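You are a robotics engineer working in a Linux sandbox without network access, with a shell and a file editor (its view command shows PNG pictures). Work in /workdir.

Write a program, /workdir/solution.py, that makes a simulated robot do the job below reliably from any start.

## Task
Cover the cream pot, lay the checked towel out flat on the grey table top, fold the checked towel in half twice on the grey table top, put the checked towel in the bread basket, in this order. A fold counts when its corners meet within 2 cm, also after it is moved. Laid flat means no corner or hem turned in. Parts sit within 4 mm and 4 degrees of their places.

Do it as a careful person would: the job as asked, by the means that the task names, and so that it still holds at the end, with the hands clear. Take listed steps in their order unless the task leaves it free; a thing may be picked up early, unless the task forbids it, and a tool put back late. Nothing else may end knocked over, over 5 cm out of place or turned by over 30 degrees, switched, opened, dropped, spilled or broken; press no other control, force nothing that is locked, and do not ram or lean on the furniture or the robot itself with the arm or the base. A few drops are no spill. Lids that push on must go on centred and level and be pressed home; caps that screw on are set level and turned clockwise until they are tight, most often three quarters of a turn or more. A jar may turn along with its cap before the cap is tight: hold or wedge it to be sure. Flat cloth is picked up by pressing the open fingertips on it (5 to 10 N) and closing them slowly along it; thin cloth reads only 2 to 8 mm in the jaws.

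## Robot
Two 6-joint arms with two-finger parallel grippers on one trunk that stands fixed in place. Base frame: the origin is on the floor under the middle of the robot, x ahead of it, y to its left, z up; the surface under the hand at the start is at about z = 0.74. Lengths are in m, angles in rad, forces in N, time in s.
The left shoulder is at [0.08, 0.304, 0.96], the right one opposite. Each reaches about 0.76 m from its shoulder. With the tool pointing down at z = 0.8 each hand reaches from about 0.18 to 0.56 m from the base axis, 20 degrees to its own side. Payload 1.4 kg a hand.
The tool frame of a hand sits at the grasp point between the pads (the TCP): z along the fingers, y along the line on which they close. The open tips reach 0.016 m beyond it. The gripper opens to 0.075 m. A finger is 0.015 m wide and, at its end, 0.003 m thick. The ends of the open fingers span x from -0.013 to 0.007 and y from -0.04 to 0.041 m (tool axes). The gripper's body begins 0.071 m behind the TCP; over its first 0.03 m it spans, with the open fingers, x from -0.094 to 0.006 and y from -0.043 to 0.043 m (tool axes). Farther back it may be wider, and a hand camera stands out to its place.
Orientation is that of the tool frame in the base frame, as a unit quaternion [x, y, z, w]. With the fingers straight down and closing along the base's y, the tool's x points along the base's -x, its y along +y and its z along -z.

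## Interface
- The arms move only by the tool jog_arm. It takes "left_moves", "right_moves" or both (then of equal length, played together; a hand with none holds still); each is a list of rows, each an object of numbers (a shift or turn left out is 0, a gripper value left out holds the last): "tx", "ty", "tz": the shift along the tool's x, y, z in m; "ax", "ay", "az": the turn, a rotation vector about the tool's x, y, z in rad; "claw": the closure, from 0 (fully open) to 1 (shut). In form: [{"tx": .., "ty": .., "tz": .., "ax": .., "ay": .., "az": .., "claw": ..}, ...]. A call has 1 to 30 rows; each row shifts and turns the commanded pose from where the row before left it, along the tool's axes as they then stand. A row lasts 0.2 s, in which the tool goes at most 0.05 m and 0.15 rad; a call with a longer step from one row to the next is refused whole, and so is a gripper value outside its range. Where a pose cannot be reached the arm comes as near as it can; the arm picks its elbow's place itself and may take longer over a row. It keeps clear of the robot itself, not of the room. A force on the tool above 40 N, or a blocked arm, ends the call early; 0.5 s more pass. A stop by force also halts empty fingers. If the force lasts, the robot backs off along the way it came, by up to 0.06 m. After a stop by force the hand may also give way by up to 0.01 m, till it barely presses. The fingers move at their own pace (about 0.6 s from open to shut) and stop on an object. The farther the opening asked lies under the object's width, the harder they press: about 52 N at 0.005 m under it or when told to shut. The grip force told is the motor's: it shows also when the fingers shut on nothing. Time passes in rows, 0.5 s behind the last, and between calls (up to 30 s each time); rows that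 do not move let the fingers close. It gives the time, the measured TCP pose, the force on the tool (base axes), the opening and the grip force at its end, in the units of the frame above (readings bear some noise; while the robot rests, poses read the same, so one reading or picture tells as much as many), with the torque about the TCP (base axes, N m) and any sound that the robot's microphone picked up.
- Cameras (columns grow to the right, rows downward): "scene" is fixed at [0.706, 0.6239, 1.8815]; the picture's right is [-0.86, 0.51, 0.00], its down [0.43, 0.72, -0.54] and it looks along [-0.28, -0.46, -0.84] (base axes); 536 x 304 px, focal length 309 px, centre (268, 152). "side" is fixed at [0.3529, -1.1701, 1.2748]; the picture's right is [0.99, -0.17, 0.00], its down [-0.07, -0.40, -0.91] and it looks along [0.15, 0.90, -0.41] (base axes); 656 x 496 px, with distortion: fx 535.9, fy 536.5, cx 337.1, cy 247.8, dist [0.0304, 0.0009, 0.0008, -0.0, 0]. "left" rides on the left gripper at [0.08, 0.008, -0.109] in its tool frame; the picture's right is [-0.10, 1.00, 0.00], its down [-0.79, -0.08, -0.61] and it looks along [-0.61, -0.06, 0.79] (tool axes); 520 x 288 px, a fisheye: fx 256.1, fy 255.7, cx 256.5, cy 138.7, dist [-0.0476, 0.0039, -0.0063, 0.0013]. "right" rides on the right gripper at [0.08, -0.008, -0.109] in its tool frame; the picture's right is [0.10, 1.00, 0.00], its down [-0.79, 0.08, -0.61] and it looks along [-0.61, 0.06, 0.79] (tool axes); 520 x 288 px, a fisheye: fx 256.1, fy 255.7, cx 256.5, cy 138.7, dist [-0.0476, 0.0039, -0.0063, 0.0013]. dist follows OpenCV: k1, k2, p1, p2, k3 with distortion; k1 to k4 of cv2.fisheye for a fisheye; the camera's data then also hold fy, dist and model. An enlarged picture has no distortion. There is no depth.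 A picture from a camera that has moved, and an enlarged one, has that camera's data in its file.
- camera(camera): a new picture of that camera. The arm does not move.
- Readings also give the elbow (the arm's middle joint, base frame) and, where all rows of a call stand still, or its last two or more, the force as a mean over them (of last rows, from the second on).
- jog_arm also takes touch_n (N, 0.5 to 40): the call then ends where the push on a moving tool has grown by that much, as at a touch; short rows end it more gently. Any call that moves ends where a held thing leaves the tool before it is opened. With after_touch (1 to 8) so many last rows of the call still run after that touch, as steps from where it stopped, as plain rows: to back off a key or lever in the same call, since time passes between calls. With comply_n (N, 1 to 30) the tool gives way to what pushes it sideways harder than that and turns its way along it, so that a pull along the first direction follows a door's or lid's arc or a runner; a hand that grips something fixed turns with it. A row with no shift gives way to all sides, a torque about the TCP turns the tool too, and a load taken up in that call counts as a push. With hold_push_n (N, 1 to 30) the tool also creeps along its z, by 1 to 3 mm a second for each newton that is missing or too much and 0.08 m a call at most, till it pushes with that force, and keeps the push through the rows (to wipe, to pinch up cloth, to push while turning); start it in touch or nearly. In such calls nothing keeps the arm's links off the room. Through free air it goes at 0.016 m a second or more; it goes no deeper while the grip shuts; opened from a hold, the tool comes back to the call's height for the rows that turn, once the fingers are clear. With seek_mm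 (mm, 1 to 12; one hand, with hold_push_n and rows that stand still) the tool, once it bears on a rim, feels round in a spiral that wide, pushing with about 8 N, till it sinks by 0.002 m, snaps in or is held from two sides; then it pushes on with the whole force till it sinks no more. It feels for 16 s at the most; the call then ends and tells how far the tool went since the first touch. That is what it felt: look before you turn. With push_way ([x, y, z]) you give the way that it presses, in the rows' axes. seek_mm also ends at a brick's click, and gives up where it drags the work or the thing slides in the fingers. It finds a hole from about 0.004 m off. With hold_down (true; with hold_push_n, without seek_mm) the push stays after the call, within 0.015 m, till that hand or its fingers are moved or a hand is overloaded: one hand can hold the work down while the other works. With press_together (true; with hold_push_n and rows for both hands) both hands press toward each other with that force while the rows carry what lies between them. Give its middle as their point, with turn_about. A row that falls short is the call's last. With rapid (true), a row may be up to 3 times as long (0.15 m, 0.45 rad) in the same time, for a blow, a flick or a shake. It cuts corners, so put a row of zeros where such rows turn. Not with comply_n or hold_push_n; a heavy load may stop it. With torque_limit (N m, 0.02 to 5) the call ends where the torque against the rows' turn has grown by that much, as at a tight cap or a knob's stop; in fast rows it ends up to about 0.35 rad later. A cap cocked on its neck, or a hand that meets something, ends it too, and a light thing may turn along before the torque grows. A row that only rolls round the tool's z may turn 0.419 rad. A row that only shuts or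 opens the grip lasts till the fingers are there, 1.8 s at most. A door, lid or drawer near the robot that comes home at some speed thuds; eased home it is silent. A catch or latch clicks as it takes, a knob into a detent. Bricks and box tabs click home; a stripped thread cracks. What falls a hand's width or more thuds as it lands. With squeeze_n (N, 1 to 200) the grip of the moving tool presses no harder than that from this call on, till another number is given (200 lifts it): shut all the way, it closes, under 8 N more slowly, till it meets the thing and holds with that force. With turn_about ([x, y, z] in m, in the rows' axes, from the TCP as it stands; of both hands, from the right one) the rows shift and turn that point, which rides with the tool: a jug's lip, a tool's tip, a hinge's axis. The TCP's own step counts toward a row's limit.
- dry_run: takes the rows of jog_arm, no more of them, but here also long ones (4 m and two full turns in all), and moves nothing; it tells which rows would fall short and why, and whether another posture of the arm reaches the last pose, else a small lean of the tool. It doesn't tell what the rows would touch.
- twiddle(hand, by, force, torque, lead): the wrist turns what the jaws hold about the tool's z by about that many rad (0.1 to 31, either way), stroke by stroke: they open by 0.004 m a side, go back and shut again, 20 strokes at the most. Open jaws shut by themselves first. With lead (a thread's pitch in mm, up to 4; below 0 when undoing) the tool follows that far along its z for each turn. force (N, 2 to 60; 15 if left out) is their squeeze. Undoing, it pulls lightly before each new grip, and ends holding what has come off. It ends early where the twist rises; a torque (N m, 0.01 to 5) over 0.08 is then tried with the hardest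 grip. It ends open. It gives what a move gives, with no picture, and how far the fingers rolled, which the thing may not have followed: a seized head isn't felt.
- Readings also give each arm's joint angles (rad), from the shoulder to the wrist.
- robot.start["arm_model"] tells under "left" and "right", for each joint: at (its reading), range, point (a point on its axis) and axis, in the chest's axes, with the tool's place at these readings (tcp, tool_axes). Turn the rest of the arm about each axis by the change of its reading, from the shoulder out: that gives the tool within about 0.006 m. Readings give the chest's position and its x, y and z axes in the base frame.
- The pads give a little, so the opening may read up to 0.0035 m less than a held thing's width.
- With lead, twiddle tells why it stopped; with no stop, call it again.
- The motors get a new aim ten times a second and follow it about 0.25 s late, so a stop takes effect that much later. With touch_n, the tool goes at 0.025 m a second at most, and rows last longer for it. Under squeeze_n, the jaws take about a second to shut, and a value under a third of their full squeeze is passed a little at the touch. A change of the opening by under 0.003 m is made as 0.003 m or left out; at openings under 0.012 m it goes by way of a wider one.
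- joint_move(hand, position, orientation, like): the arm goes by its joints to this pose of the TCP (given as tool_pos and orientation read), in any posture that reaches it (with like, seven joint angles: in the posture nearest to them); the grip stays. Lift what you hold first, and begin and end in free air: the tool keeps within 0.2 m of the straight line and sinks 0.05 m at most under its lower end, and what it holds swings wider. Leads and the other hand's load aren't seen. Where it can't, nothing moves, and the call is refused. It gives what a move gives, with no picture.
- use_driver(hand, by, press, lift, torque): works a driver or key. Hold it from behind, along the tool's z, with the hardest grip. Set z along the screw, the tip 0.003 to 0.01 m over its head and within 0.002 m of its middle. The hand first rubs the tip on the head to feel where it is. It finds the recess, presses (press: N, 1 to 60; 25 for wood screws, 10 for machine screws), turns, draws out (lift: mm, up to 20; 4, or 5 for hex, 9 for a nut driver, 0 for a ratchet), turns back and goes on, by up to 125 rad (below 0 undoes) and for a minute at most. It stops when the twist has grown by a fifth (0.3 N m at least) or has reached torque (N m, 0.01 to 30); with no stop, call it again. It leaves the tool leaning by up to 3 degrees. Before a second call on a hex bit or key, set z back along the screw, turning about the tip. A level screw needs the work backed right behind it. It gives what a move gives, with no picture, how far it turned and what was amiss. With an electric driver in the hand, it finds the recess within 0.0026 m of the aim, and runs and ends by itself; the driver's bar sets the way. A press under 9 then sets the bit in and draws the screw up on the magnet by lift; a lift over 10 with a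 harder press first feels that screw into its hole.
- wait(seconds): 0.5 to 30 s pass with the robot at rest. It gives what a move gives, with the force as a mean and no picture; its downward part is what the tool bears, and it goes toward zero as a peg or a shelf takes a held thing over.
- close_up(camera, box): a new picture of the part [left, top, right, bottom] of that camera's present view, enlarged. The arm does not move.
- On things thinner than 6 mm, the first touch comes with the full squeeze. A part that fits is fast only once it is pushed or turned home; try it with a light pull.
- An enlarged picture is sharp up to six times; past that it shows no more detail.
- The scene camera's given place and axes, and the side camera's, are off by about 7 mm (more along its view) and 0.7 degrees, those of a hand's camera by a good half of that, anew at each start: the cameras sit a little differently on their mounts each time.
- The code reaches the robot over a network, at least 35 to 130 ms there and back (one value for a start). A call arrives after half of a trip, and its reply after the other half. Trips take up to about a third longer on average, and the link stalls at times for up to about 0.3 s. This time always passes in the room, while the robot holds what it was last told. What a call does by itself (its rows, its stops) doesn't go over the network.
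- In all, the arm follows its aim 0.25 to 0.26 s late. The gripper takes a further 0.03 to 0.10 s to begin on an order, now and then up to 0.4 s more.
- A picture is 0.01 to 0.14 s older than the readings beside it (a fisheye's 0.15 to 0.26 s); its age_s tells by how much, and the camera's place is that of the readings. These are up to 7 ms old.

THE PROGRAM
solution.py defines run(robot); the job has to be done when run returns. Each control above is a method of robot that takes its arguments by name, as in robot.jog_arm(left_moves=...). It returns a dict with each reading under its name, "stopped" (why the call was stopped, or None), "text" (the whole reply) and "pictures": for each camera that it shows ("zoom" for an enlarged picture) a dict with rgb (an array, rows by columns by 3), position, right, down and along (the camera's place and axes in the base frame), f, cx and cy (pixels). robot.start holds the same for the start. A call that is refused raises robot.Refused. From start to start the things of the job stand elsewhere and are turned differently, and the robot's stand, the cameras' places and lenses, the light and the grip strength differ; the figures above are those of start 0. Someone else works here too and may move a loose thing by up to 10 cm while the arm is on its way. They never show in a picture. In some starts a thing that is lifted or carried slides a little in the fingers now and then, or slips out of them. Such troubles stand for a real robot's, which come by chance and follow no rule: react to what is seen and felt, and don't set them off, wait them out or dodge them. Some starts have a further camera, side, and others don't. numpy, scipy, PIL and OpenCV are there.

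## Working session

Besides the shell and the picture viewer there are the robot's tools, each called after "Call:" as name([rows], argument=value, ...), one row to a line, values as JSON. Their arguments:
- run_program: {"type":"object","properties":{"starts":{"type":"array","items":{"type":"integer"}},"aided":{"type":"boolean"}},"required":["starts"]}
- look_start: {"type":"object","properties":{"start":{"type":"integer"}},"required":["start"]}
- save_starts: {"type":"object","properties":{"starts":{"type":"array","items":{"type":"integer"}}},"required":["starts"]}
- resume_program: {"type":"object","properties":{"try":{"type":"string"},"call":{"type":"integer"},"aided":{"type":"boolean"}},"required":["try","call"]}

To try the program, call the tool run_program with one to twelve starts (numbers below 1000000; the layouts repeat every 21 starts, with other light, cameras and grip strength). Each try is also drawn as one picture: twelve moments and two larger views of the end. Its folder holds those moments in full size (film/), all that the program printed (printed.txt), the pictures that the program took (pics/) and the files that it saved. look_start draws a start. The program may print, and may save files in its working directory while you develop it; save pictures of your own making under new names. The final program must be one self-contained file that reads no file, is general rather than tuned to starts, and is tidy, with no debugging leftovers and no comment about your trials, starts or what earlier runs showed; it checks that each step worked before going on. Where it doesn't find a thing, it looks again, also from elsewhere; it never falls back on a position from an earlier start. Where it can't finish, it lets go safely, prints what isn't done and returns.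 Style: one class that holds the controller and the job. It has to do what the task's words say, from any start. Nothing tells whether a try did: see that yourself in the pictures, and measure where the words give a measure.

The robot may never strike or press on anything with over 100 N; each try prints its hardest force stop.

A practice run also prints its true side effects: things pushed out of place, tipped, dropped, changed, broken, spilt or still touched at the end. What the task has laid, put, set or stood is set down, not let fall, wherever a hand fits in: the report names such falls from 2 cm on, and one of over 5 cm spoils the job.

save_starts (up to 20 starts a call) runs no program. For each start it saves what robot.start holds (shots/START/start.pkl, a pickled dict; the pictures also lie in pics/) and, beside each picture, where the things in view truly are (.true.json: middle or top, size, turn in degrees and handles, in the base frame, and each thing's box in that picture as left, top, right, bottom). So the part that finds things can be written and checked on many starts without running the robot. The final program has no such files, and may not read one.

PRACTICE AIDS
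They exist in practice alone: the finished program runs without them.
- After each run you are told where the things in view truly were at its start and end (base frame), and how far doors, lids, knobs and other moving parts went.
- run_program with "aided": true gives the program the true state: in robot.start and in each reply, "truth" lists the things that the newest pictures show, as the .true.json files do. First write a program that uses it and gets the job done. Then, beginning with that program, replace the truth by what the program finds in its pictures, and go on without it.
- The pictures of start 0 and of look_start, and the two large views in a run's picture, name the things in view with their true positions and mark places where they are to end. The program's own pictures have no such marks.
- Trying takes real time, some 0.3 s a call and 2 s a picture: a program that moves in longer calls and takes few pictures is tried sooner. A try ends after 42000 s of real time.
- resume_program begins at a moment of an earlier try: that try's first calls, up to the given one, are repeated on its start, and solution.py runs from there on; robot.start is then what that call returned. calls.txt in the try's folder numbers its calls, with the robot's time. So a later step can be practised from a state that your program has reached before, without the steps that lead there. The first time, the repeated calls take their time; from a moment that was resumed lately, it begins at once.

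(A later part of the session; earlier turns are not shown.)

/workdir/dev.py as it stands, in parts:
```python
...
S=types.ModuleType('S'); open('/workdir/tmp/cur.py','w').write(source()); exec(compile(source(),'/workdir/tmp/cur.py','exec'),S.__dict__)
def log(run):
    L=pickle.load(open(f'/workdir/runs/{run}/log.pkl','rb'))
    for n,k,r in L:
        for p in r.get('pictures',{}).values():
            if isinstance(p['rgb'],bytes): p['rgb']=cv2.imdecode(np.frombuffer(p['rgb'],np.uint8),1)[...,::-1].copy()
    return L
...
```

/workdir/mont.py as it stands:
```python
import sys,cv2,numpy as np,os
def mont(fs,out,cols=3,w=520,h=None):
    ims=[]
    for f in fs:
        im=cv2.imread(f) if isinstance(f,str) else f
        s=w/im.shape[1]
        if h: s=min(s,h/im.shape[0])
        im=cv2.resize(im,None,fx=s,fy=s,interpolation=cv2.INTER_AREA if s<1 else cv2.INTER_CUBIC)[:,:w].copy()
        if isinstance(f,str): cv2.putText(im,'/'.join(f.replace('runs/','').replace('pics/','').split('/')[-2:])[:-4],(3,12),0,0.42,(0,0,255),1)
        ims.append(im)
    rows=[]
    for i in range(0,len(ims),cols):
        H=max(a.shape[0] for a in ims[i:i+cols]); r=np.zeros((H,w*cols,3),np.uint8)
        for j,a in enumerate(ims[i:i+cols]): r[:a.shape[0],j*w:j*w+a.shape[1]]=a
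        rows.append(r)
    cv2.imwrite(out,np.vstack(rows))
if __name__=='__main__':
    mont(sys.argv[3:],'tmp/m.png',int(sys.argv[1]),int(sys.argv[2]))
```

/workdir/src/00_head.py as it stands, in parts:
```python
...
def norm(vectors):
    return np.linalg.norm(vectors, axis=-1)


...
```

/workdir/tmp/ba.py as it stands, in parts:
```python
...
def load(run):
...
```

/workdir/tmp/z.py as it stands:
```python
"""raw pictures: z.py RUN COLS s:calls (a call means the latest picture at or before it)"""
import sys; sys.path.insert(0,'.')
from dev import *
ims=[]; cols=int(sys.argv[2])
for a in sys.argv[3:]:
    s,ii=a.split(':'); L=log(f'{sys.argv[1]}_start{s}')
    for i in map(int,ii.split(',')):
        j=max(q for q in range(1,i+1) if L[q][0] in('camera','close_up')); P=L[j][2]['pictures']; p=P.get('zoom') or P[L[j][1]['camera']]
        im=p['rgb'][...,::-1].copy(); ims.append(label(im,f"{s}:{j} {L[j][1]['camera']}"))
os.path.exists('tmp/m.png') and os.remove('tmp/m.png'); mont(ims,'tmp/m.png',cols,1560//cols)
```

```bash
cd /workdir && export OMP_NUM_THREADS=1 && python3 tmp/z.py 033 3 96:59,63,66,69,78,96,98,103,104
```

```text
(no output)
```

View /workdir/tmp/m.png

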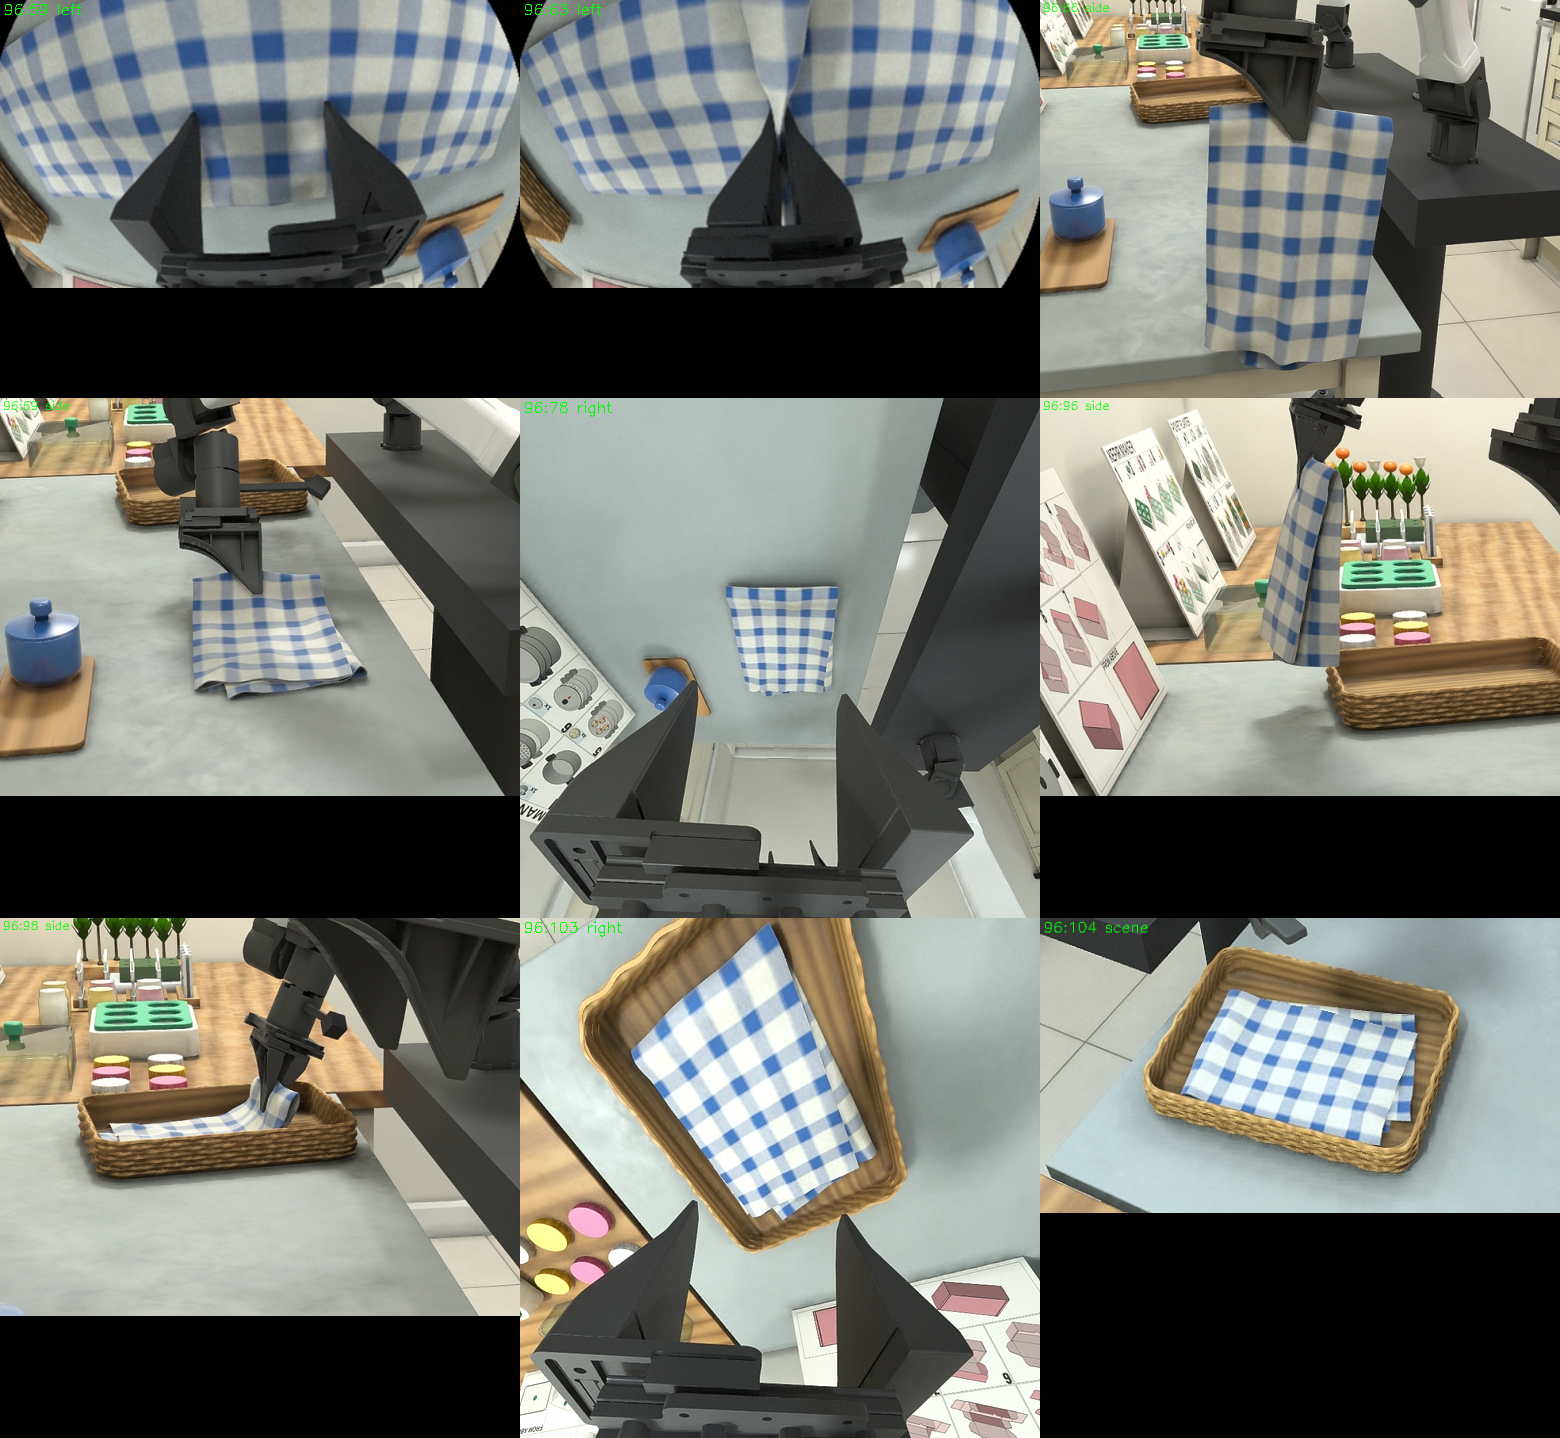

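```bash
cd /workdir && export OMP_NUM_THREADS=1 && cat > tmp/a6.py <<'E'
import sys; sys.path.insert(0,'.')
from dev import *
tw=lambda r:next((t for t in r.get('truth',[]) if t['name']=='checked towel'),None)
for a in sys.argv[1:]:
    run,h,lo,hi=a.split(':'); L=pickle.load(open(f'runs/{run}/log.pkl','rb')); print(run)
    for i in range(int(lo),int(hi)):
        n,k,r=L[i]
        if n=='jog_arm' and tw(r):
            ax=S.Rotation.from_quat(r[h+'_orientation']).as_matrix(); p=np.array(r[h+'_tool_pos'])+ax@S.FINGERTIP
            print(i,r['time_s'],p.round(3),'y',ax[:,1].round(2),'z',ax[:,2].round(2),r[h+'_grip_width'],((np.array(tw(r)['own_corners'])-p)*1000).round().astype(int).tolist())
E
python3 tmp/a6.py 033_start96:left:58:72 018_start7:left:13:24 017_start7:left:13:24 016_start43:right:229:240 024_start69:left:228:238 028_start86:left:352:364
```

```text
033_start96
58 330.6 [ 0.365 -0.001  0.744] y [ 0.06  1.   -0.02] z [ 0.01 -0.02 -1.  ] 0.0746 [[74, -233, 2], [80, 240, -3], [83, 243, -2], [78, -231, 1]]
60 331.6 [ 0.365 -0.001  0.744] y [ 0.06  1.   -0.02] z [ 0.01 -0.02 -1.  ] 0.0746 [[74, -233, 2], [80, 240, -3], [83, 243, -2], [78, -231, 1]]
61 337.6 [ 0.363 -0.     0.745] y [ 0.06  1.   -0.02] z [ 0.01 -0.02 -1.  ] 0.0038 [[74, -206, 2], [80, 208, -4], [82, 211, -2], [79, -202, 0]]
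62 338.7 [0.362 0.002 0.757] y [ 0.06  1.   -0.01] z [-0.01 -0.01 -1.  ] 0.0038 [[75, -207, -11], [81, 206, -16], [83, 209, -14], [80, -202, -13]]
64 341.1 [0.364 0.001 0.988] y [ 0.06  0.99 -0.13] z [ 0.14 -0.14 -0.98] 0.0038 [[76, -13, -223], [107, 6, -193], [109, 13, -195], [88, -14, -202]]
65 346.5 [0.337 0.577 0.994] y [0.03 0.99 0.11] z [ 0.12  0.11 -0.99] 0.0038 [[57, -3, -230], [91, -9, -199], [92, 2, -202], [78, -6, -205]]
67 353.1 [0.34  0.194 0.772] y [0.04 0.85 0.52] z [ 0.02  0.52 -0.85] 0.0038 [[62, 220, -30], [95, 194, -31], [95, 197, -29], [81, 200, -30]]
68 355.1 [0.34  0.078 0.768] y [0.04 0.84 0.55] z [ 0.02  0.55 -0.84] 0.0038 [[61, 224, -26], [94, 198, -27], [93, 202, -25], [79, 205, -26]]
70 356.1 [0.339 0.075 0.763] y [0.03 0.83 0.55] z [ 0.01  0.55 -0.83] 0.0038 [[62, 225, -21], [95, 199, -22], [94, 203, -20], [80, 206, -21]]
71 357.0 [0.34  0.074 0.763] y [0.03 0.83 0.55] z [ 0.01  0.55 -0.83] 0.0346 [[61, 227, -21], [94, 201, -22], [93, 204, -19], [79, 207, -21]]
018_start7
13 243.6 [ 0.371 -0.002  0.742] y [-0.03  1.   -0.02] z [ 0.01 -0.02 -1.  ] 0.075 [[85, -229, 0], [76, 240, -1], [80, 240, 1], [83, -231, 4]]
14 246.3 [ 0.37  -0.003  0.742] y [-0.03  1.   -0.03] z [ 0.01 -0.03 -1.  ] 0.0038 [[84, -195, 0], [75, 205, -1], [79, 204, 1], [83, -197, 4]]
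15 247.5 [ 0.366 -0.     0.753] y [-0.03  1.   -0.01] z [-0.02 -0.01 -1.  ] 0.0038 [[88, -196, -11], [79, 202, -12], [83, 201, -10], [87, -198, -7]]
17 249.7 [ 0.369 -0.001  0.989] y [-0.02  0.99 -0.14] z [ 0.13 -0.14 -0.98] 0.0038 [[97, -12, -199], [93, 14, -198], [86, 39, -195], [100, -16, -196]]
19 254.1 [0.391 0.43  0.997] y [-0.01  1.    0.03] z [ 0.13  0.03 -0.99] 0.0038 [[90, 1, -201], [89, 13, -198], [84, 41, -192], [96, -5, -197]]
21 260.8 [0.391 0.067 0.774] y [-0.06  0.87  0.49] z [ 0.07  0.49 -0.87] 0.0038 [[86, 196, -32], [87, 194, -30], [90, 193, -28], [89, 195, -33]]
23 261.8 [0.389 0.069 0.767] y [-0.05  0.87  0.5 ] z [ 0.06  0.5  -0.86] 0.0038 [[88, 194, -24], [89, 192, -23], [92, 191, -21], [91, 193, -26]]
017_start7
13 243.5 [ 0.381 -0.034  0.743] y [ 0.05  1.   -0.02] z [ 0.08 -0.02 -1.  ] 0.0749 [[75, -197, -1], [66, 273, -2], [70, 272, 0], [73, -200, 3]]
14 246.3 [ 0.382 -0.038  0.743] y [ 0.05  1.   -0.04] z [ 0.08 -0.04 -1.  ] 0.0031 [[69, -167, -1], [60, 239, -2], [64, 237, -1], [68, -169, 3]]
15 247.4 [ 0.377 -0.033  0.754] y [ 0.05  1.   -0.01] z [ 0.05 -0.01 -1.  ] 0.0031 [[69, -165, -12], [65, 234, -13], [69, 232, -12], [68, -166, -8]]
17 249.7 [ 0.38  -0.032  0.99 ] y [ 0.06  0.99 -0.15] z [ 0.22 -0.16 -0.96] 0.0031 [[78, -42, -161], [34, -27, -247], [62, 9, -237], [72, -45, -163]]
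19 254.3 [0.386 0.432 1.001] y [0.11 0.99 0.08] z [ 0.1   0.07 -0.99] 0.0031 [[58, -35, -173], [-1, -11, -251], [48, 25, -238], [52, -38, -173]]
21 260.9 [0.395 0.057 0.777] y [0.05 0.86 0.5 ] z [ 0.14  0.49 -0.86] 0.0031 [[76, 154, -36], [26, 245, -36], [71, 234, -36], [70, 157, -36]]
23 261.9 [0.391 0.058 0.766] y [0.05 0.86 0.51] z [ 0.13  0.5  -0.85] 0.0031 [[80, 153, -25], [30, 244, -25], [75, 232, -25], [74, 155, -25]]
016_start43
229 360.2 [0.382 0.005 0.745] y [-0.03  1.    0.01] z [-0.03  0.01 -1.  ] 0.0749 [[83, -230, -4], [64, 244, -1], [70, 245, 0], [87, -229, -1]]
230 363.0 [0.38  0.004 0.744] y [-0.03  1.    0.01] z [-0.03  0.01 -1.  ] 0.0032 [[83, -195, -3], [67, 216, 1], [75, 212, 2], [87, -193, 0]]
231 364.2 [0.377 0.001 0.755] y [-0.03  1.   -0.01] z [-0.06 -0.01 -1.  ] 0.0032 [[86, -192, -14], [71, 216, -10], [79, 211, -9], [90, -190, -11]]
233 366.5 [0.375 0.001 0.982] y [-0.04  0.99  0.16] z [ 0.13  0.16 -0.98] 0.0032 [[100, -36, -188], [87, 1, -214], [93, 48, -191], [91, -48, -189]]
235 369.2 [0.395 0.158 0.985] y [-0.11  0.88  0.46] z [ 0.31  0.47 -0.82] 0.0032 [[71, -44, -187], [81, -15, -206], [112, -5, -178], [48, -38, -194]]
237 374.8 [ 0.403 -0.146  0.772] y [-0.01  0.81  0.58] z [-0.02  0.58 -0.81] 0.0032 [[77, 191, -31], [54, 222, -27], [81, 204, -28], [12, 116, -27]]
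239 375.9 [ 0.4   -0.146  0.764] y [-0.01  0.81  0.58] z [-0.03  0.58 -0.81] 0.0032 [[80, 191, -23], [57, 222, -19], [84, 203, -20], [15, 116, -19]]
024_start69
228 366.4 [0.387 0.06  0.744] y [ 0.05  1.   -0.06] z [-0.02 -0.06 -1.  ] 0.0749 [[56, -237, -3], [62, 238, -3], [81, 241, -1], [84, -235, -3]]
229 369.2 [0.388 0.057 0.744] y [ 0.05  1.   -0.08] z [-0.02 -0.08 -1.  ] 0.0031 [[57, -212, -3], [63, 212, -3], [85, 207, 2], [86, -200, -3]]
230 370.5 [0.382 0.062 0.757] y [ 0.04  1.   -0.06] z [-0.05 -0.06 -1.  ] 0.0027 [[63, -213, -16], [70, 210, -16], [92, 204, -12], [92, -198, -16]]
232 372.9 [0.385 0.065 0.988] y [ 0.06  0.99 -0.13] z [ 0.1  -0.13 -0.99] 0.0027 [[79, -5, -221], [80, 3, -219], [103, 28, -200], [96, -7, -201]]
234 377.6 [0.391 0.535 0.991] y [0.04 1.   0.05] z [ 0.17  0.05 -0.98] 0.0027 [[75, -3, -217], [78, 6, -215], [103, 18, -195], [91, -8, -199]]
236 384.4 [0.386 0.135 0.77 ] y [0.02 0.87 0.49] z [-0.01  0.49 -0.87] 0.0031 [[66, 214, -29], [66, 214, -27], [101, 196, -24], [97, 195, -25]]
237 385.8 [0.387 0.077 0.767] y [0.01 0.87 0.49] z [ 0.01  0.49 -0.87] 0.0031 [[66, 215, -26], [65, 215, -24], [101, 198, -21], [97, 196, -22]]
028_start86
353 543.2 [ 0.443 -0.018  0.745] y [-0.01  1.   -0.04] z [ 0.12 -0.04 -0.99] 0.0062 [[76, -195, 4], [93, 228, -2], [49, 242, 0], [50, -171, -4]]
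354 544.4 [ 0.444 -0.015  0.768] y [-0.02  1.   -0.03] z [ 0.11 -0.03 -0.99] 0.0062 [[79, -190, -18], [93, 223, -25], [49, 236, -23], [52, -167, -27]]
356 546.6 [ 0.441 -0.008  0.982] y [ 0.01  0.98 -0.2 ] z [ 0.34 -0.19 -0.92] 0.0062 [[100, 33, -192], [80, 65, -222], [76, 37, -236], [70, 34, -191]]
357 551.4 [0.434 0.481 0.997] y [-0.03  0.99  0.11] z [ 0.19  0.11 -0.98] 0.0062 [[94, 17, -194], [65, 29, -229], [71, 7, -237], [57, 17, -191]]
359 558.0 [0.435 0.09  0.762] y [-0.09  0.87  0.49] z [ 0.14  0.5  -0.86] 0.0062 [[120, 188, -21], [76, 231, -15], [68, 240, -19], [80, 186, -5]]
360 559.0 [0.435 0.071 0.766] y [-0.12  0.88  0.46] z [ 0.18  0.48 -0.86] 0.0062 [[120, 188, -25], [77, 231, -19], [69, 240, -23], [81, 186, -9]]
361 560.0 [0.437 0.07  0.766] y [-0.12  0.88  0.46] z [ 0.18  0.47 -0.86] 0.0351 [[118, 189, -25], [75, 232, -19], [67, 241, -23], [79, 187, -9]]
362 561.5 [0.43  0.047 0.863] y [-0.17  0.92  0.35] z [ 0.29  0.39 -0.87] 0.0351 [[125, 212, -122], [82, 255, -116], [74, 264, -120], [86, 210, -106]]
363 565.3 [0.433 0.38  1.044] y [0.95 0.2  0.24] z [ 0.22  0.12 -0.97] 0.0749 [[122, -121, -303], [79, -78, -297], [71, -69, -301], [83, -123, -287]]
```

```bash
cd /workdir && export OMP_NUM_THREADS=1
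cat tmp/rounds.py; cat > tmp/a7.py <<'E'
import sys; sys.path.insert(0,'.')
from dev import *
for f in sorted(glob.glob(f'runs/{sys.argv[1]}_*/log.pkl')):
    L=pickle.load(open(f,'rb')); last={}; txt={int(l.split()[0][1:]):l.strip()[:90] for l in open(f[:-7]+'out.txt') if l[0]=='[' and any(w in l for w in('LAY','corner','stretched','ROUND','TROUBLE','shot','pinched'))}
    for i,(n,k,r) in enumerate(L):
        for t in r.get('truth',[]):
            if t['name'] in('sour cream pot','serving board','basket'):
                c=np.array(t.get('centre',t.get('top'))); p=last.get(t['name'])
                if p and S.norm(c-p[1])>.003 and t['name']!='serving board' : print(f[5:-8],t['name'],'between',p[0],i,((c-p[1])*1000).round(),'|',txt[max(q for q in txt if q<=i)] if txt and min(txt)<=i else '')
                last[t['name']]=(i,c)
E
python3 tmp/a7.py 028; python3 tmp/a7.py 024
```

```text
import re,sys,glob
run=sys.argv[1]
for f in sorted(glob.glob(f'runs/{run}_start*/out.txt'),key=lambda f:int(re.search(r'start(\d+)',f)[1])):
    s=re.search(r'start(\d+)',f)[1]
    if sys.argv[2:] and s not in sys.argv[2:]: continue
    o=[]; op=None
    for l in open(f):
        l=re.sub(r'np\.float\d+\(([^)]*)\)',r'\1',l).replace('np.','').strip(); m=re.match(r'\[(\d+) (\d+)s \d+r\]\s+(.*)',l)
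        if not m: continue
        c,t,x=m.groups(); x=x.replace("'left': ",'L').replace("'right': ",'R').replace('True_','T').replace('False_','F').replace('True','T').replace('False','F').replace(', ',',')
        if x.startswith('layout'): o.append(x)
        if x.startswith('towel'): op=x.split()[-2]
        if x.startswith('flat?'): o.append(f'={op}@{c}')
        if x.startswith('ROUND'): o.append('\n  '+t+'s '+x[6:].split(' [')[1][:30])
        if x.startswith("LAY"): o.append(x.split()[2]+f"({c})")
        if x.startswith("stretched"): o.append("s"+x.split()[1])
        if x.startswith(('aim','misses','scooped')): o.append(x.replace('misses ','m'))
        if x.startswith(('FLAT','FOLDED')): o.append('\n ')
        if x.startswith(('TROUBLE','RECOVER','NOT',"FLAT","FOLDED","DONE","Runt")): o.append(f'[{c}] '+x[:110])
    print(s,*o)
028_start84 sour cream pot between 155 156 [-3.  9.  0.] | [152 234s 1946r] corner left [0.49  0.446] 0.73
028_start84 sour cream pot between 199 200 [-2.  3.  0.] | [196 301s 2299r] corner left [0.504 0.442] 0.69
028_start84 sour cream pot between 346 347 [-4.  9.  0.] | [342 532s 3921r] corner left [0.5   0.452] 0.8
028_start84 sour cream pot between 353 354 [-5. 11.  0.] | [350 542s 4034r] corner left [0.488 0.456] 0.69
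028_start84 sour cream pot between 361 362 [-4.  9.  0.] | [357 550s 4144r] corner left [0.474 0.458] 0.59
028_start96 sour cream pot between 272 273 [-5.  9.  0.] | [269 418s 3203r] corner left [0.53 0.41] 0.72
028_start96 sour cream pot between 302 303 [-3.  5.  0.] | [299 473s 3539r] corner left [0.53 0.41] 0.5
028_start96 sour cream pot between 309 310 [-3.  5.  0.] | [306 481s 3616r] corner left [0.518 0.408] 0.73
028_start99 sour cream pot between 223 224 [-1.  5.  0.] | [220 350s 2722r] corner left [0.482 0.352] -0.52
028_start99 sour cream pot between 309 310 [-4.  6.  0.] | [305 484s 3501r] corner left [0.476 0.354] 0.83
028_start99 sour cream pot between 316 317 [-4.  7.  0.] | [313 494s 3601r] corner left [0.474 0.356] 0.79
028_start99 sour cream pot between 346 347 [-1.  3.  0.] | [342 542s 3881r] corner left [0.46  0.346] 0.61
028_start99 sour cream pot between 353 354 [-2.  4.  0.] | [350 552s 3987r] corner left [0.46  0.346] 0.68
028_start99 sour cream pot between 360 361 [-4.  7.  0.] | [357 560s 4107r] corner left [0.456 0.334] 0.12
028_start99 sour cream pot between 389 390 [-1.  4.  0.] | [386 609s 4535r] corner left [0.452 0.358] 0.66
```

```bash
cd /workdir && export OMP_NUM_THREADS=1 && python3 tmp/rounds.py 028 | cut -c1-1500
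```

```text
84 layout 0 =0.23@72 
  91s ] s0.587 s0.434 toward(130) =0.71@142 
  214s (1.08,T,T),(0.66,F,F),(0.55,F, s0.431 away(159) =0.89@171 
  262s (0.97,F,T),(0.84,T,F)] [173] TROUBLE the towel lies out of reach =0.89@186 
  282s (0.96,F,T),(0.85,T,T)] s0.431 away(203) =0.83@215 
  328s (0.91,F,T),(0.77,T,F)] s0.416 toward(232) =0.52@244 
  381s (0.45,F,F)] s0.421 toward(262) =0.58@274 
  420s (0.54,T,F)] s0.425 toward(291) =0.62@303 
  465s (0.96,T,T)] s0.42 away(320) =0.86@332 
  515s (0.86,T,F),(0.84,F,T)] s0.426 toward(365) =0.76@377 
  580s (1.06,T,T),(0.67,F,F)] s0.422 away(394) =0.87@406 
  628s (0.94,F,T),(0.67,T,F)]
85 layout 1 =0.2@70 
  87s ] s0.571 s0.415 toward(129) =0.62@141 
  212s (0.47,T,T)] s0.429 away(168) =0.96@180 
  274s (0.99,F,F),(0.98,T,T)] s0.442 away(199) =0.96@211 
  322s (0.97,F,F),(0.91,T,T)] s0.434 away(228) =0.96@240 
  365s (0.87,T,F),(0.76,F,F)] s0.422 toward(258) =0.73@270 
  418s (1.02,T,T),(0.6,F,T),(0.47,F,F s0.42 away(288) =0.91@300 
  468s (0.89,F,T),(0.79,T,F)] s0.427 toward(318) =0.75@330 
  514s (1.03,T,T)] s0.422 away(349) =0.97@361 
  565s (0.82,F,F),(0.81,T,F)] s0.429 toward(379) =0.71@391 
  608s (0.82,T,F)] s0.404 toward(409) =0.74@421 
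  657s (1.07,T,T),(0.57,F,F),(0.36,F,
86 layout 2 =0.19@70 
  88s ] s0.578 s0.428 toward(129) =0.75@141 
  211s (0.96,T,T),(0.79,F,F)] s0.429 away(168) =0.81@180 
  277s (0.55,T,F),(0.53,F,T)] s0.441 toward(199) =0.69@211 
  328s (1.03,T,T),(0.65,F,F)] s0.436 away(229) =0.94@241 
  378s (0.87,F,F),(0.66,T,F)] s0.404 toward(266) =0.68@278 
  434s (0.46,T,T)] s0.435 away(295) =0.95@307 
  [307] FLAT aim {L5.7,R9.6} m{L-3.8,R-1.3} m{L-0.5} 
  [338] FOLDED 0.544 [22.2 15.6] GAP [[24,-28,8],[44,-9,-3],[-20,-475,6],[0,456,5]] aim {L-5.2} m{L-1.0} 
  [368] FOLDED 0.291 [34.2 21.4] GAP [[39,2,-16],[8,-9,4],[43,-43,-6],[-12,54,-14]] scooped 0.0031 
  [395] FOLDED 0.299 [32.6 32.7] GAP [[7,-52,-3],[-2,3,8],[-56,-46,-12],[65,-9,1]] [404] DONE
88 layout 4 =0.19@75 
  102s ] s0.561 [122] TROUBLE the towel's corner is not in view =0.35@134 
  210s ] s0.554 [162] TROUBLE a move fell short (out of reach) =0.42@174 
  290s ] s0.574 s0.415 toward(232) =0.67@244 
  416s (0.82,T,T)] s0.427 away(262) =0.83@274 
  465s (0.63,T,F),(0.35,F,F)] s0.433 toward(292) =0.74@304 
  514s (0.97,T,F),(0.86,F,T)] s0.421 toward(322) =0.74@334 
  570s (1.08,T,T),(0.93,F,F)] s0.438 away(352) =0.86@364 
  619s (0.87,T,F),(0.59,F,T)] s0.444 toward(382) =0.75@394 
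  670s (0.99,T,F),(0.74,F,F)]
89 layout 5 =0.23@72 
  90s ] s0.481 [129] TROUBLE a move fell short (out of reach) =0.22@146 
  223s ] s0.562 s0.419 toward(205) =0.65@217 
  357s (0.98,T,T),(0.42,F,F)] s0.43 away(235) =0.96@247 
  [247] FLAT aim {L-0.5,R2.9} m{L1.8,R-6.5} m{R1.5} 
  [278] FOLDED 0.582 [27.1 17.5] GAP [[-42,4,5],[-56,23,-9],[26,453,5],[-12,-472,9]] aim {L-0.9} m{L0.4} 
  [308] FOLDED 0.3 [39.1 24.3] GAP [[-10,19,7],[-85,21,11],[6,8,5],[69,-10,-9]] scooped 0.0032 
  [335] FOLDED 0.296 [42.7 29. ] GAP [[16,-12,1],[19,76,12],[11,4,1],[-14,-92,-12]] [344] DONE
90 layout 6 =0.21@106 
  127s ] s0.549 [151] TROUBLE a move fell short (out of reach) =0.38@163 
  237s ] [188] TROUBLE the towel has slipped from the jaws =0.33@205 
  320s ] s0.583 s0.438 toward(263) =0.69@275 
  441s (0.88,T,T)] s0.442 away(292) =0.95@304 
  488s (1.04,T,T)] s0.442 away(321) =0.92@333 
  [333] FLAT aim {L2.9,R8.7} m{L-5.7,R-2.3} m{L1.7,R-2.5} m{R-1.2} 
  [372] FOLDED 0.538 [24.7 17.4] GAP [[-42,9,0],[-2,12,-5],[1,469,0],[-41,-472,5]] aim {L4.9} m{L-2.9} m{L0.7} 
  [410] FOLDED 0.317 [92.4 88.5] GAP [[22,98,2],[-171,75,9],[200,27,-7],[-7,-4,0]] [414] TROUBLE the corners of the fold do not meet =0.31@432 
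  672s ]
92 layout 8 [41] TROUBLE lid a move fell short (stopped in row 5 (left hand): the held thing left the tool; the commanded pose  =0.21@89 
  117s ] s0.511 s0.443 toward(149) =0.36@161 
  239s ] s0.554 s0.428 toward(201) =0.33@213 
  338s ] s0.5 s0.422 toward(255) =0.54@267 
  436s ] s0.504 [308] TROUBLE the towel has slipped from the jaws =0.3@325 
  556s ] [346] TROUBLE a move fell short (out of reach) =0.29@357 
  610s ] s0.574 s0.418 toward(418) =0.72@430 
  736s (1.01,T,T)]
93 layout 9 =0.21@75 
  96s ] s0.559 s0.445 toward(133) =0.37@145 
  231s ] s0.501 s0.468 toward(186) =0.36@198 
  330s ] s0.557 s0.448 toward(239) =0.39@251 
  428s ] s0.544 s0.458 toward(292) =0.33@304 
  531s ] s0.549 s0.481 s0.55 [370] TROUBLE the towel's corner is not in view =0.23@382 
  673s ]
96 layout 12 =0.21@71 
  87s ] s0.581 s0.424 toward(128) =0.7@140 
  212s (0.56,T,T),(0.42,F,F)] s0.43 away(158) =0.97@170 
  261s (0.9,F,F),(0.82,T,F)] s0.42 toward(187) =0.68@199 
  308s (0.88,T,T),(0.46,F,F)] s0.425 away(217) =0.94@229 
  353s (0.87,T,T),(0.79,F,F)] s0.437 away(246) =0.98@258 
  399s (0.89,T,T)] s0.424 away(276) =0.98@288 
  446s (1.01,T,T)] s0.42 toward(313) =0.75@325 
  509s (0.98,T,T),(0.76,F,F)] s0.432 away(343) =0.95@355 
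  554s (1.07,F,T),(0.84,T,F)] s0.423 toward(381) =0.61@393 
  608s (0.72,T,T)] s0.43 away(411) =0.93@423 
  658s (0.9,F,F),(0.71,T,F)]
97 layout 13 =0.23@72 
  90s ] s0.466 s0.462 toward(112) =0.3@124 
  192s (0.51,T,T),(0.32,F,F)] s0.44 away(143) =0.31@155 
  247s (0.38,T,F)] s0.443 toward(173) =0.3@185 
  296s ] s0.504 s0.48 toward(242) =0.43@254 
  425s ] s0.46 s0.48 s0.466 toward(311) =0.34@323 
  550s ] s0.47 s0.466 toward(381) =0.32@393 
  683s ]
99 layout 15 =0.21@77 
  101s ] [97] TROUBLE the towel lies out of reach =0.36@109 
  154s ] s0.568 s0.421 toward(168) =0.74@180 
  281s (1.06,T,T),(0.32,F,F)] s0.435 away(197) =0.9@209 
  330s (0.66,T,F)] s0.434 toward(227) =0.68@239 
  379s (0.56,F,F),(0.34,T,F)] [249] TROUBLE the towel lies out of reach =0.67@263 
  415s (0.72,T,T)] s0.431 away(282) =0.86@294 
  464s (0.96,T,T),(0.64,T,F)] s0.441 away(320) =0.83@332 
  523s (0.86,T,T),(0.56,T,F),(0.4,F,F s0.428 away(364) =0.82@376 
  590s (0.82,T,T),(0.47,F,F)] [393] TROUBLE the towel has slipped from the jaws =0.25@410 
  649s ]
102 layout 18 [44] TROUBLE lid a move fell short (stopped in row 4 (left hand): the held thing left the tool; the commanded pose  =0.22@92 
  115s ] s0.417 toward(133) =0.29@145 
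  213s (0.33,T,F)] [158] TROUBLE a move fell short (stopped in row 3 (left hand): the force on the tool passed its limit at 40 N (the r =0.29@170 
  249s ] s0.455 s0.42 toward(227) =0.29@239 
  378s ] s0.485 s0.395 toward(296) =0.47@308 
  500s (0.48,T,T)] s0.42 away(325) =0.84@337 
  545s (0.93,T,F)] s0.441 toward(355) =0.76@367 
  591s (1.06,T,T),(0.38,F,F)] s0.418 away(385) =0.83@397 
  640s (0.82,F,T),(0.72,T,F)]
```

```bash
cd /workdir && export OMP_NUM_THREADS=1 && cat tmp/p4.py; python3 tmp/p4.py 028 4 84:171,215,332,406 99:209,294,332,376 88:274,364 102:337,397 86:180 85:300 90:333 96:423
```

```text
import sys; sys.path.insert(0,'.')
from dev import *
ims=[]; cols=int(sys.argv[2])
for a in sys.argv[3:]:
    s,ii=a.split(':'); J,V,L=any_job(f'{sys.argv[1]}_start{s}')
    for i in ii.split(','):
        try:
            t,C=towel_at(J,V,L,int(i)); ims.append(label(show_towel(t,pts=C),f'{s}:{i} a={t.area:.2f}'))
        except RuntimeError as e: print(s,i,e)
mont(ims,'tmp/m.png',cols,1560//cols)
```

View /workdir/tmp/m.png

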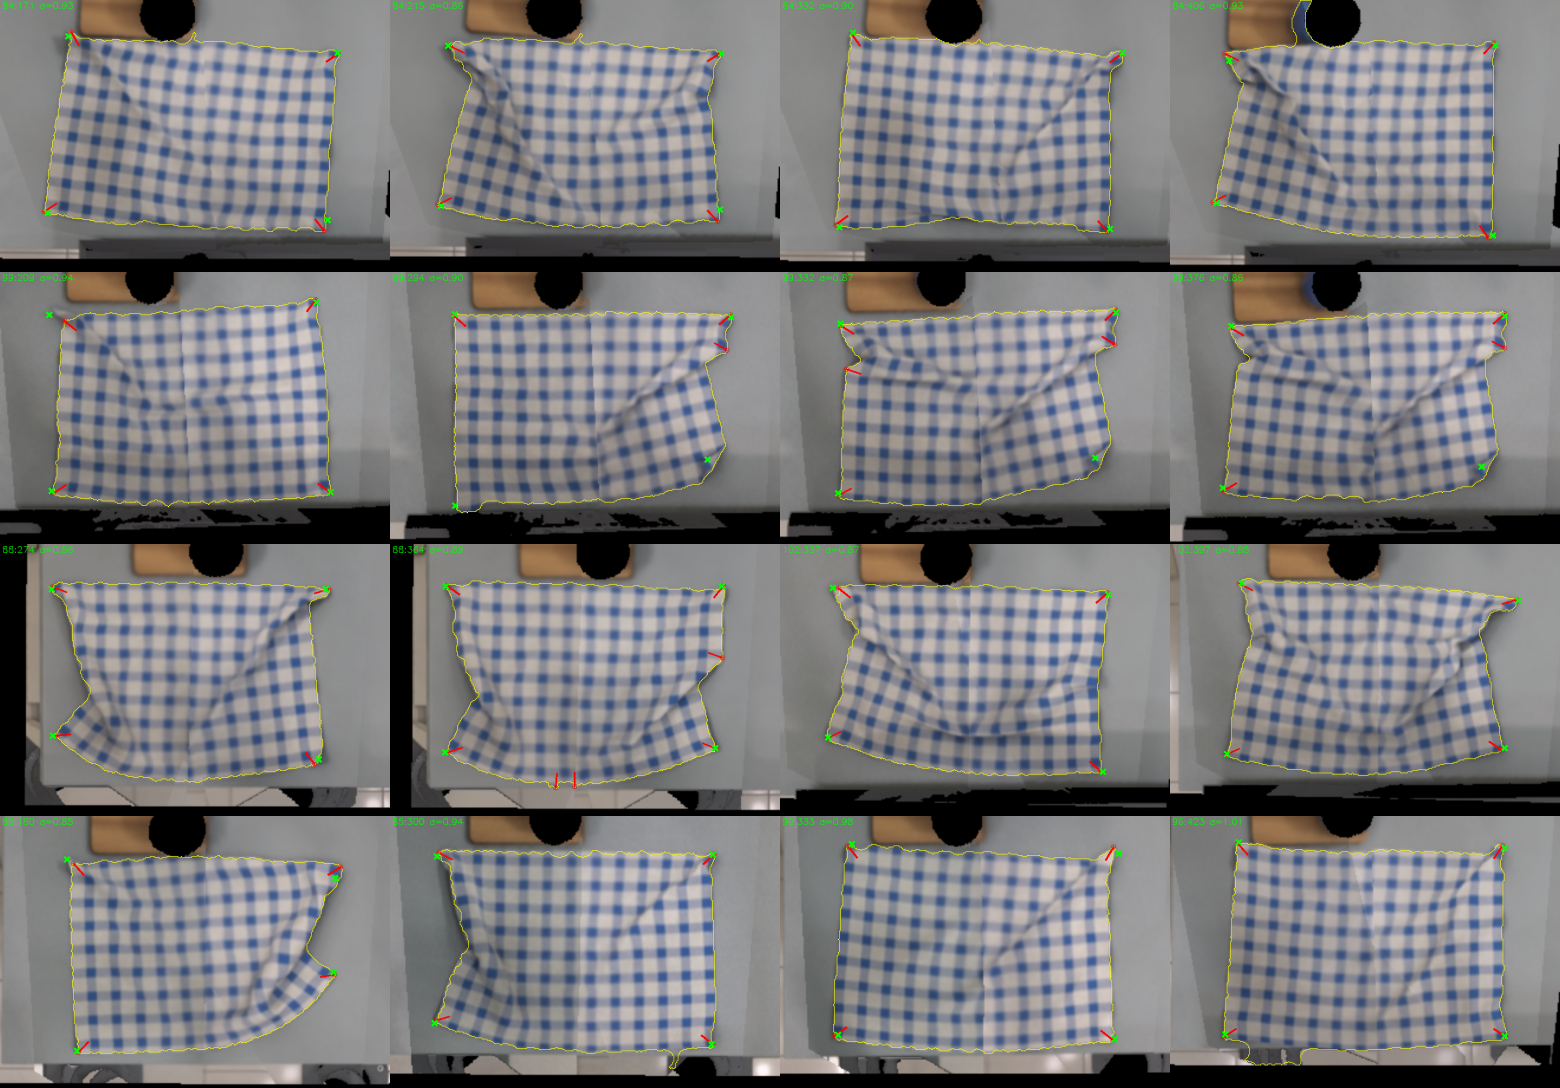

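```bash
cd /workdir && export OMP_NUM_THREADS=1
for s in 93 97; do grep -E "corner|shot|stretched|LAY|pinched|towel|TROUBLE" runs/028_start$s/out.txt | sed 's/np.float64//g' | cut -c1-190 | head -48; echo; done
```

```text
[75 96s 338r]  towel [[0.3, 0.239, 0.741], [0.358, 0.357, 0.741], [0.392, 0.288, 0.792], [0.379, 0.155, 0.764]] 0.21 0.807
[83 116s 607r] pinched {'left': 0.0066}
[87 126s 907r] shot tail
[88 126s 914r]  towel [[0.351, 0.215, 0.741], [0.407, 0.35, 0.773], [0.398, 0.315, 0.878], [0.439, 0.089, 0.741]] 0.3 0.887
[95 137s 1017r] corner right [0.404 0.05 ] 0
[101 149s 1192r] pinched {'right': 0.002}
[106 162s 1346r] shot tail
[107 162s 1350r]  towel [[0.427, -0.288, 0.741], [0.44, 0.094, 0.741], [0.429, -0.082, 0.741], [0.379, -0.299, 0.895]] 0.32 0.951
[109 166s 1384r] corner left [0.444 0.092] 0.21
[114 178s 1492r] pinched {'left': 0.0032}
[116 186s 1590r] stretched 0.559
[123 197s 1719r] shot apex
[124 197s 1726r]  towel [[0.455, -0.072, 0.741], [0.562, 0.247, 0.744], [0.375, 0.216, 0.743], [0.578, -0.199, 0.746]] 0.43 0.793
[126 200s 1771r] corner left [0.378 0.216] 0.85
[131 211s 1964r] pinched {'left': 0.0029}
[133 218s 2028r] stretched 0.445
[133 218s 2028r] LAY 0.445 toward
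[145 231s 2106r]  towel [[0.331, 0.099, 0.741], [0.494, 0.326, 0.76], [0.306, 0.365, 0.741], [0.325, -0.063, 0.741]] 0.37 0.784
[148 237s 2121r] corner left [0.312 0.364] 0.42
[153 244s 2152r] pinched {'left': 0.0029}
[158 258s 2274r] shot tail
[159 258s 2277r]  towel [[0.379, -0.038, 0.741], [0.477, 0.302, 0.741], [0.389, 0.292, 0.935], [0.352, 0.02, 0.744]] 0.27 0.956
[161 262s 2304r] corner right [ 0.496 -0.052] -0.43
[167 278s 2432r] pinched {'right': 0.0026}
[169 287s 2507r] stretched 0.501
[176 298s 2598r] shot apex
[177 298s 2601r]  towel [[0.479, -0.182, 0.741], [0.349, 0.275, 0.747], [0.508, 0.337, 0.751], [0.441, -0.061, 0.763]] 0.56 0.798
[179 301s 2620r] corner left [0.352 0.278] 0.7
[184 308s 2690r] pinched {'left': 0.0022}
[186 315s 2748r] stretched 0.468
[186 315s 2748r] LAY 0.468 toward
[198 330s 2831r]  towel [[0.365, -0.062, 0.741], [0.321, 0.372, 0.743], [0.535, 0.286, 0.741], [0.284, 0.021, 0.762]] 0.36 0.78
[201 336s 2849r] corner left [0.324 0.378] 0.62
[206 347s 2913r] pinched {'left': 0.0036}
[211 360s 3024r] shot tail
[212 360s 3027r]  towel [[0.424, 0.048, 0.741], [0.393, 0.3, 0.948], [0.424, 0.335, 0.741], [0.441, -0.027, 0.744]] 0.29 0.97
[214 364s 3051r] corner right [ 0.508 -0.028] 0.04
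[220 376s 3143r] pinched {'right': 0.0039}
[222 385s 3243r] stretched 0.557
[229 397s 3353r] shot apex
[230 397s 3357r]  towel [[0.472, -0.03, 0.741], [0.555, 0.319, 0.741], [0.398, 0.229, 0.749], [0.532, -0.16, 0.752]] 0.46 0.792
[232 400s 3384r] corner left [0.402 0.23 ] 0.53
[237 407s 3475r] pinched {'left': 0.0025}
[239 414s 3532r] stretched 0.448
[239 414s 3532r] LAY 0.448 toward
[251 428s 3628r]  towel [[0.314, 0.134, 0.741], [0.525, 0.332, 0.749], [0.321, 0.373, 0.754], [0.275, -0.037, 0.741]] 0.39 0.79
[254 437s 3650r] corner left [0.528 0.336] 0.84
[260 446s 3693r] pinched {'left': 0.0017}

[72 90s 313r]  towel [[0.3, 0.151, 0.741], [0.269, 0.294, 0.749], [0.339, 0.243, 0.779], [0.424, 0.129, 0.771]] 0.23 0.809
[75 97s 331r] corner left [0.424 0.122] 0.04
[80 108s 467r] pinched {'left': 0.002}
[85 121s 686r] shot tail
[86 121s 693r]  towel [[0.361, 0.294, 0.825], [0.287, 0.025, 0.742], [0.291, 0.034, 0.741], [0.374, 0.326, 0.808]] 0.24 0.964
[88 125s 755r] corner right [0.284 0.03 ] 0.5
[93 136s 995r] pinched {'right': 0.004}
[95 146s 1141r] stretched 0.466
[102 160s 1360r] shot apex
[103 160s 1364r]  towel [[0.445, 0.245, 0.741], [0.499, -0.175, 0.793], [0.503, -0.167, 0.783], [0.444, 0.258, 0.741]] 0.36 0.793
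[105 163s 1399r] corner left [0.41  0.272] 0.53
[110 174s 1573r] pinched {'left': 0.002}
[112 180s 1646r] stretched 0.462
[112 180s 1646r] LAY 0.462 toward
[124 192s 1739r]  towel [[0.4, 0.199, 0.741], [0.261, -0.146, 0.748], [0.262, -0.13, 0.754], [0.292, 0.291, 0.741]] 0.3 0.788
[126 195s 1747r] corner right [ 0.316 -0.144] 0.6
[132 212s 1879r] pinched {'right': 0.0043}
[135 215s 1918r] corner left [0.272 0.32 ] 0.47
[141 227s 2062r] pinched {'left': 0.0043}
[143 232s 2115r] stretched 0.44
[143 232s 2115r] LAY 0.44 away
[155 247s 2197r]  towel [[0.463, 0.242, 0.741], [0.469, -0.132, 0.763], [0.468, -0.134, 0.753], [0.514, 0.288, 0.741]] 0.31 0.783
[157 252s 2211r] corner right [ 0.514 -0.15 ] 0.27
[163 260s 2259r] pinched {'right': 0.003}
[166 267s 2323r] corner left [0.508 0.332] 0.32
[171 277s 2420r] pinched {'left': 0.003}
[173 282s 2459r] stretched 0.443
[173 282s 2459r] LAY 0.443 toward
[185 296s 2543r]  towel [[0.276, 0.245, 0.741], [0.254, -0.13, 0.764], [0.257, -0.136, 0.751], [0.29, 0.28, 0.741]] 0.3 0.796
[193 311s 2633r] pinched {'left': 0.0046}
[197 322s 2756r] shot tail
[198 322s 2758r]  towel [[0.33, 0.236, 0.746], [0.457, 0.08, 0.741], [0.343, 0.137, 0.754], [0.245, 0.245, 0.765]] 0.21 0.858
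[205 337s 2857r] corner right [0.458 0.088] 0.54
[210 348s 2908r] pinched {'right': 0.0033}
[215 361s 3018r] shot tail
[216 361s 3020r]  towel [[0.339, -0.107, 0.741], [0.377, -0.299, 0.929], [0.404, -0.287, 0.741], [0.283, -0.014, 0.752]] 0.32 0.959
[218 365s 3044r] corner left [0.272 0.058] 0.08
[223 373s 3111r] pinched {'left': 0.002}
[225 382s 3191r] stretched 0.504
[232 393s 3305r] shot apex
[233 393s 3309r]  towel [[0.484, 0.185, 0.741], [0.507, -0.195, 0.77], [0.27, -0.052, 0.747], [0.5, 0.262, 0.741]] 0.5 0.803
[235 396s 3340r] corner left [0.426 0.244] 0
[240 404s 3431r] pinched {'left': 0.0023}
[242 411s 3502r] stretched 0.48
[242 411s 3502r] LAY 0.48 toward
[254 425s 3601r]  towel [[0.467, 0.17, 0.745], [0.249, -0.014, 0.741], [0.315, 0.091, 0.741], [0.358, 0.323, 0.752]] 0.43 0.78
[257 433s 3619r] corner left [0.464 0.172] 0.86
[262 441s 3664r] pinched {'left': 0.0023}
```

```bash
cd /workdir && export OMP_NUM_THREADS=1 && python3 tmp/p4.py 028 4 93:123,145,176,198,229,251,283,304 97:102,124,155,254 92:161,213 102:145,239
```

```text
(no output)
```

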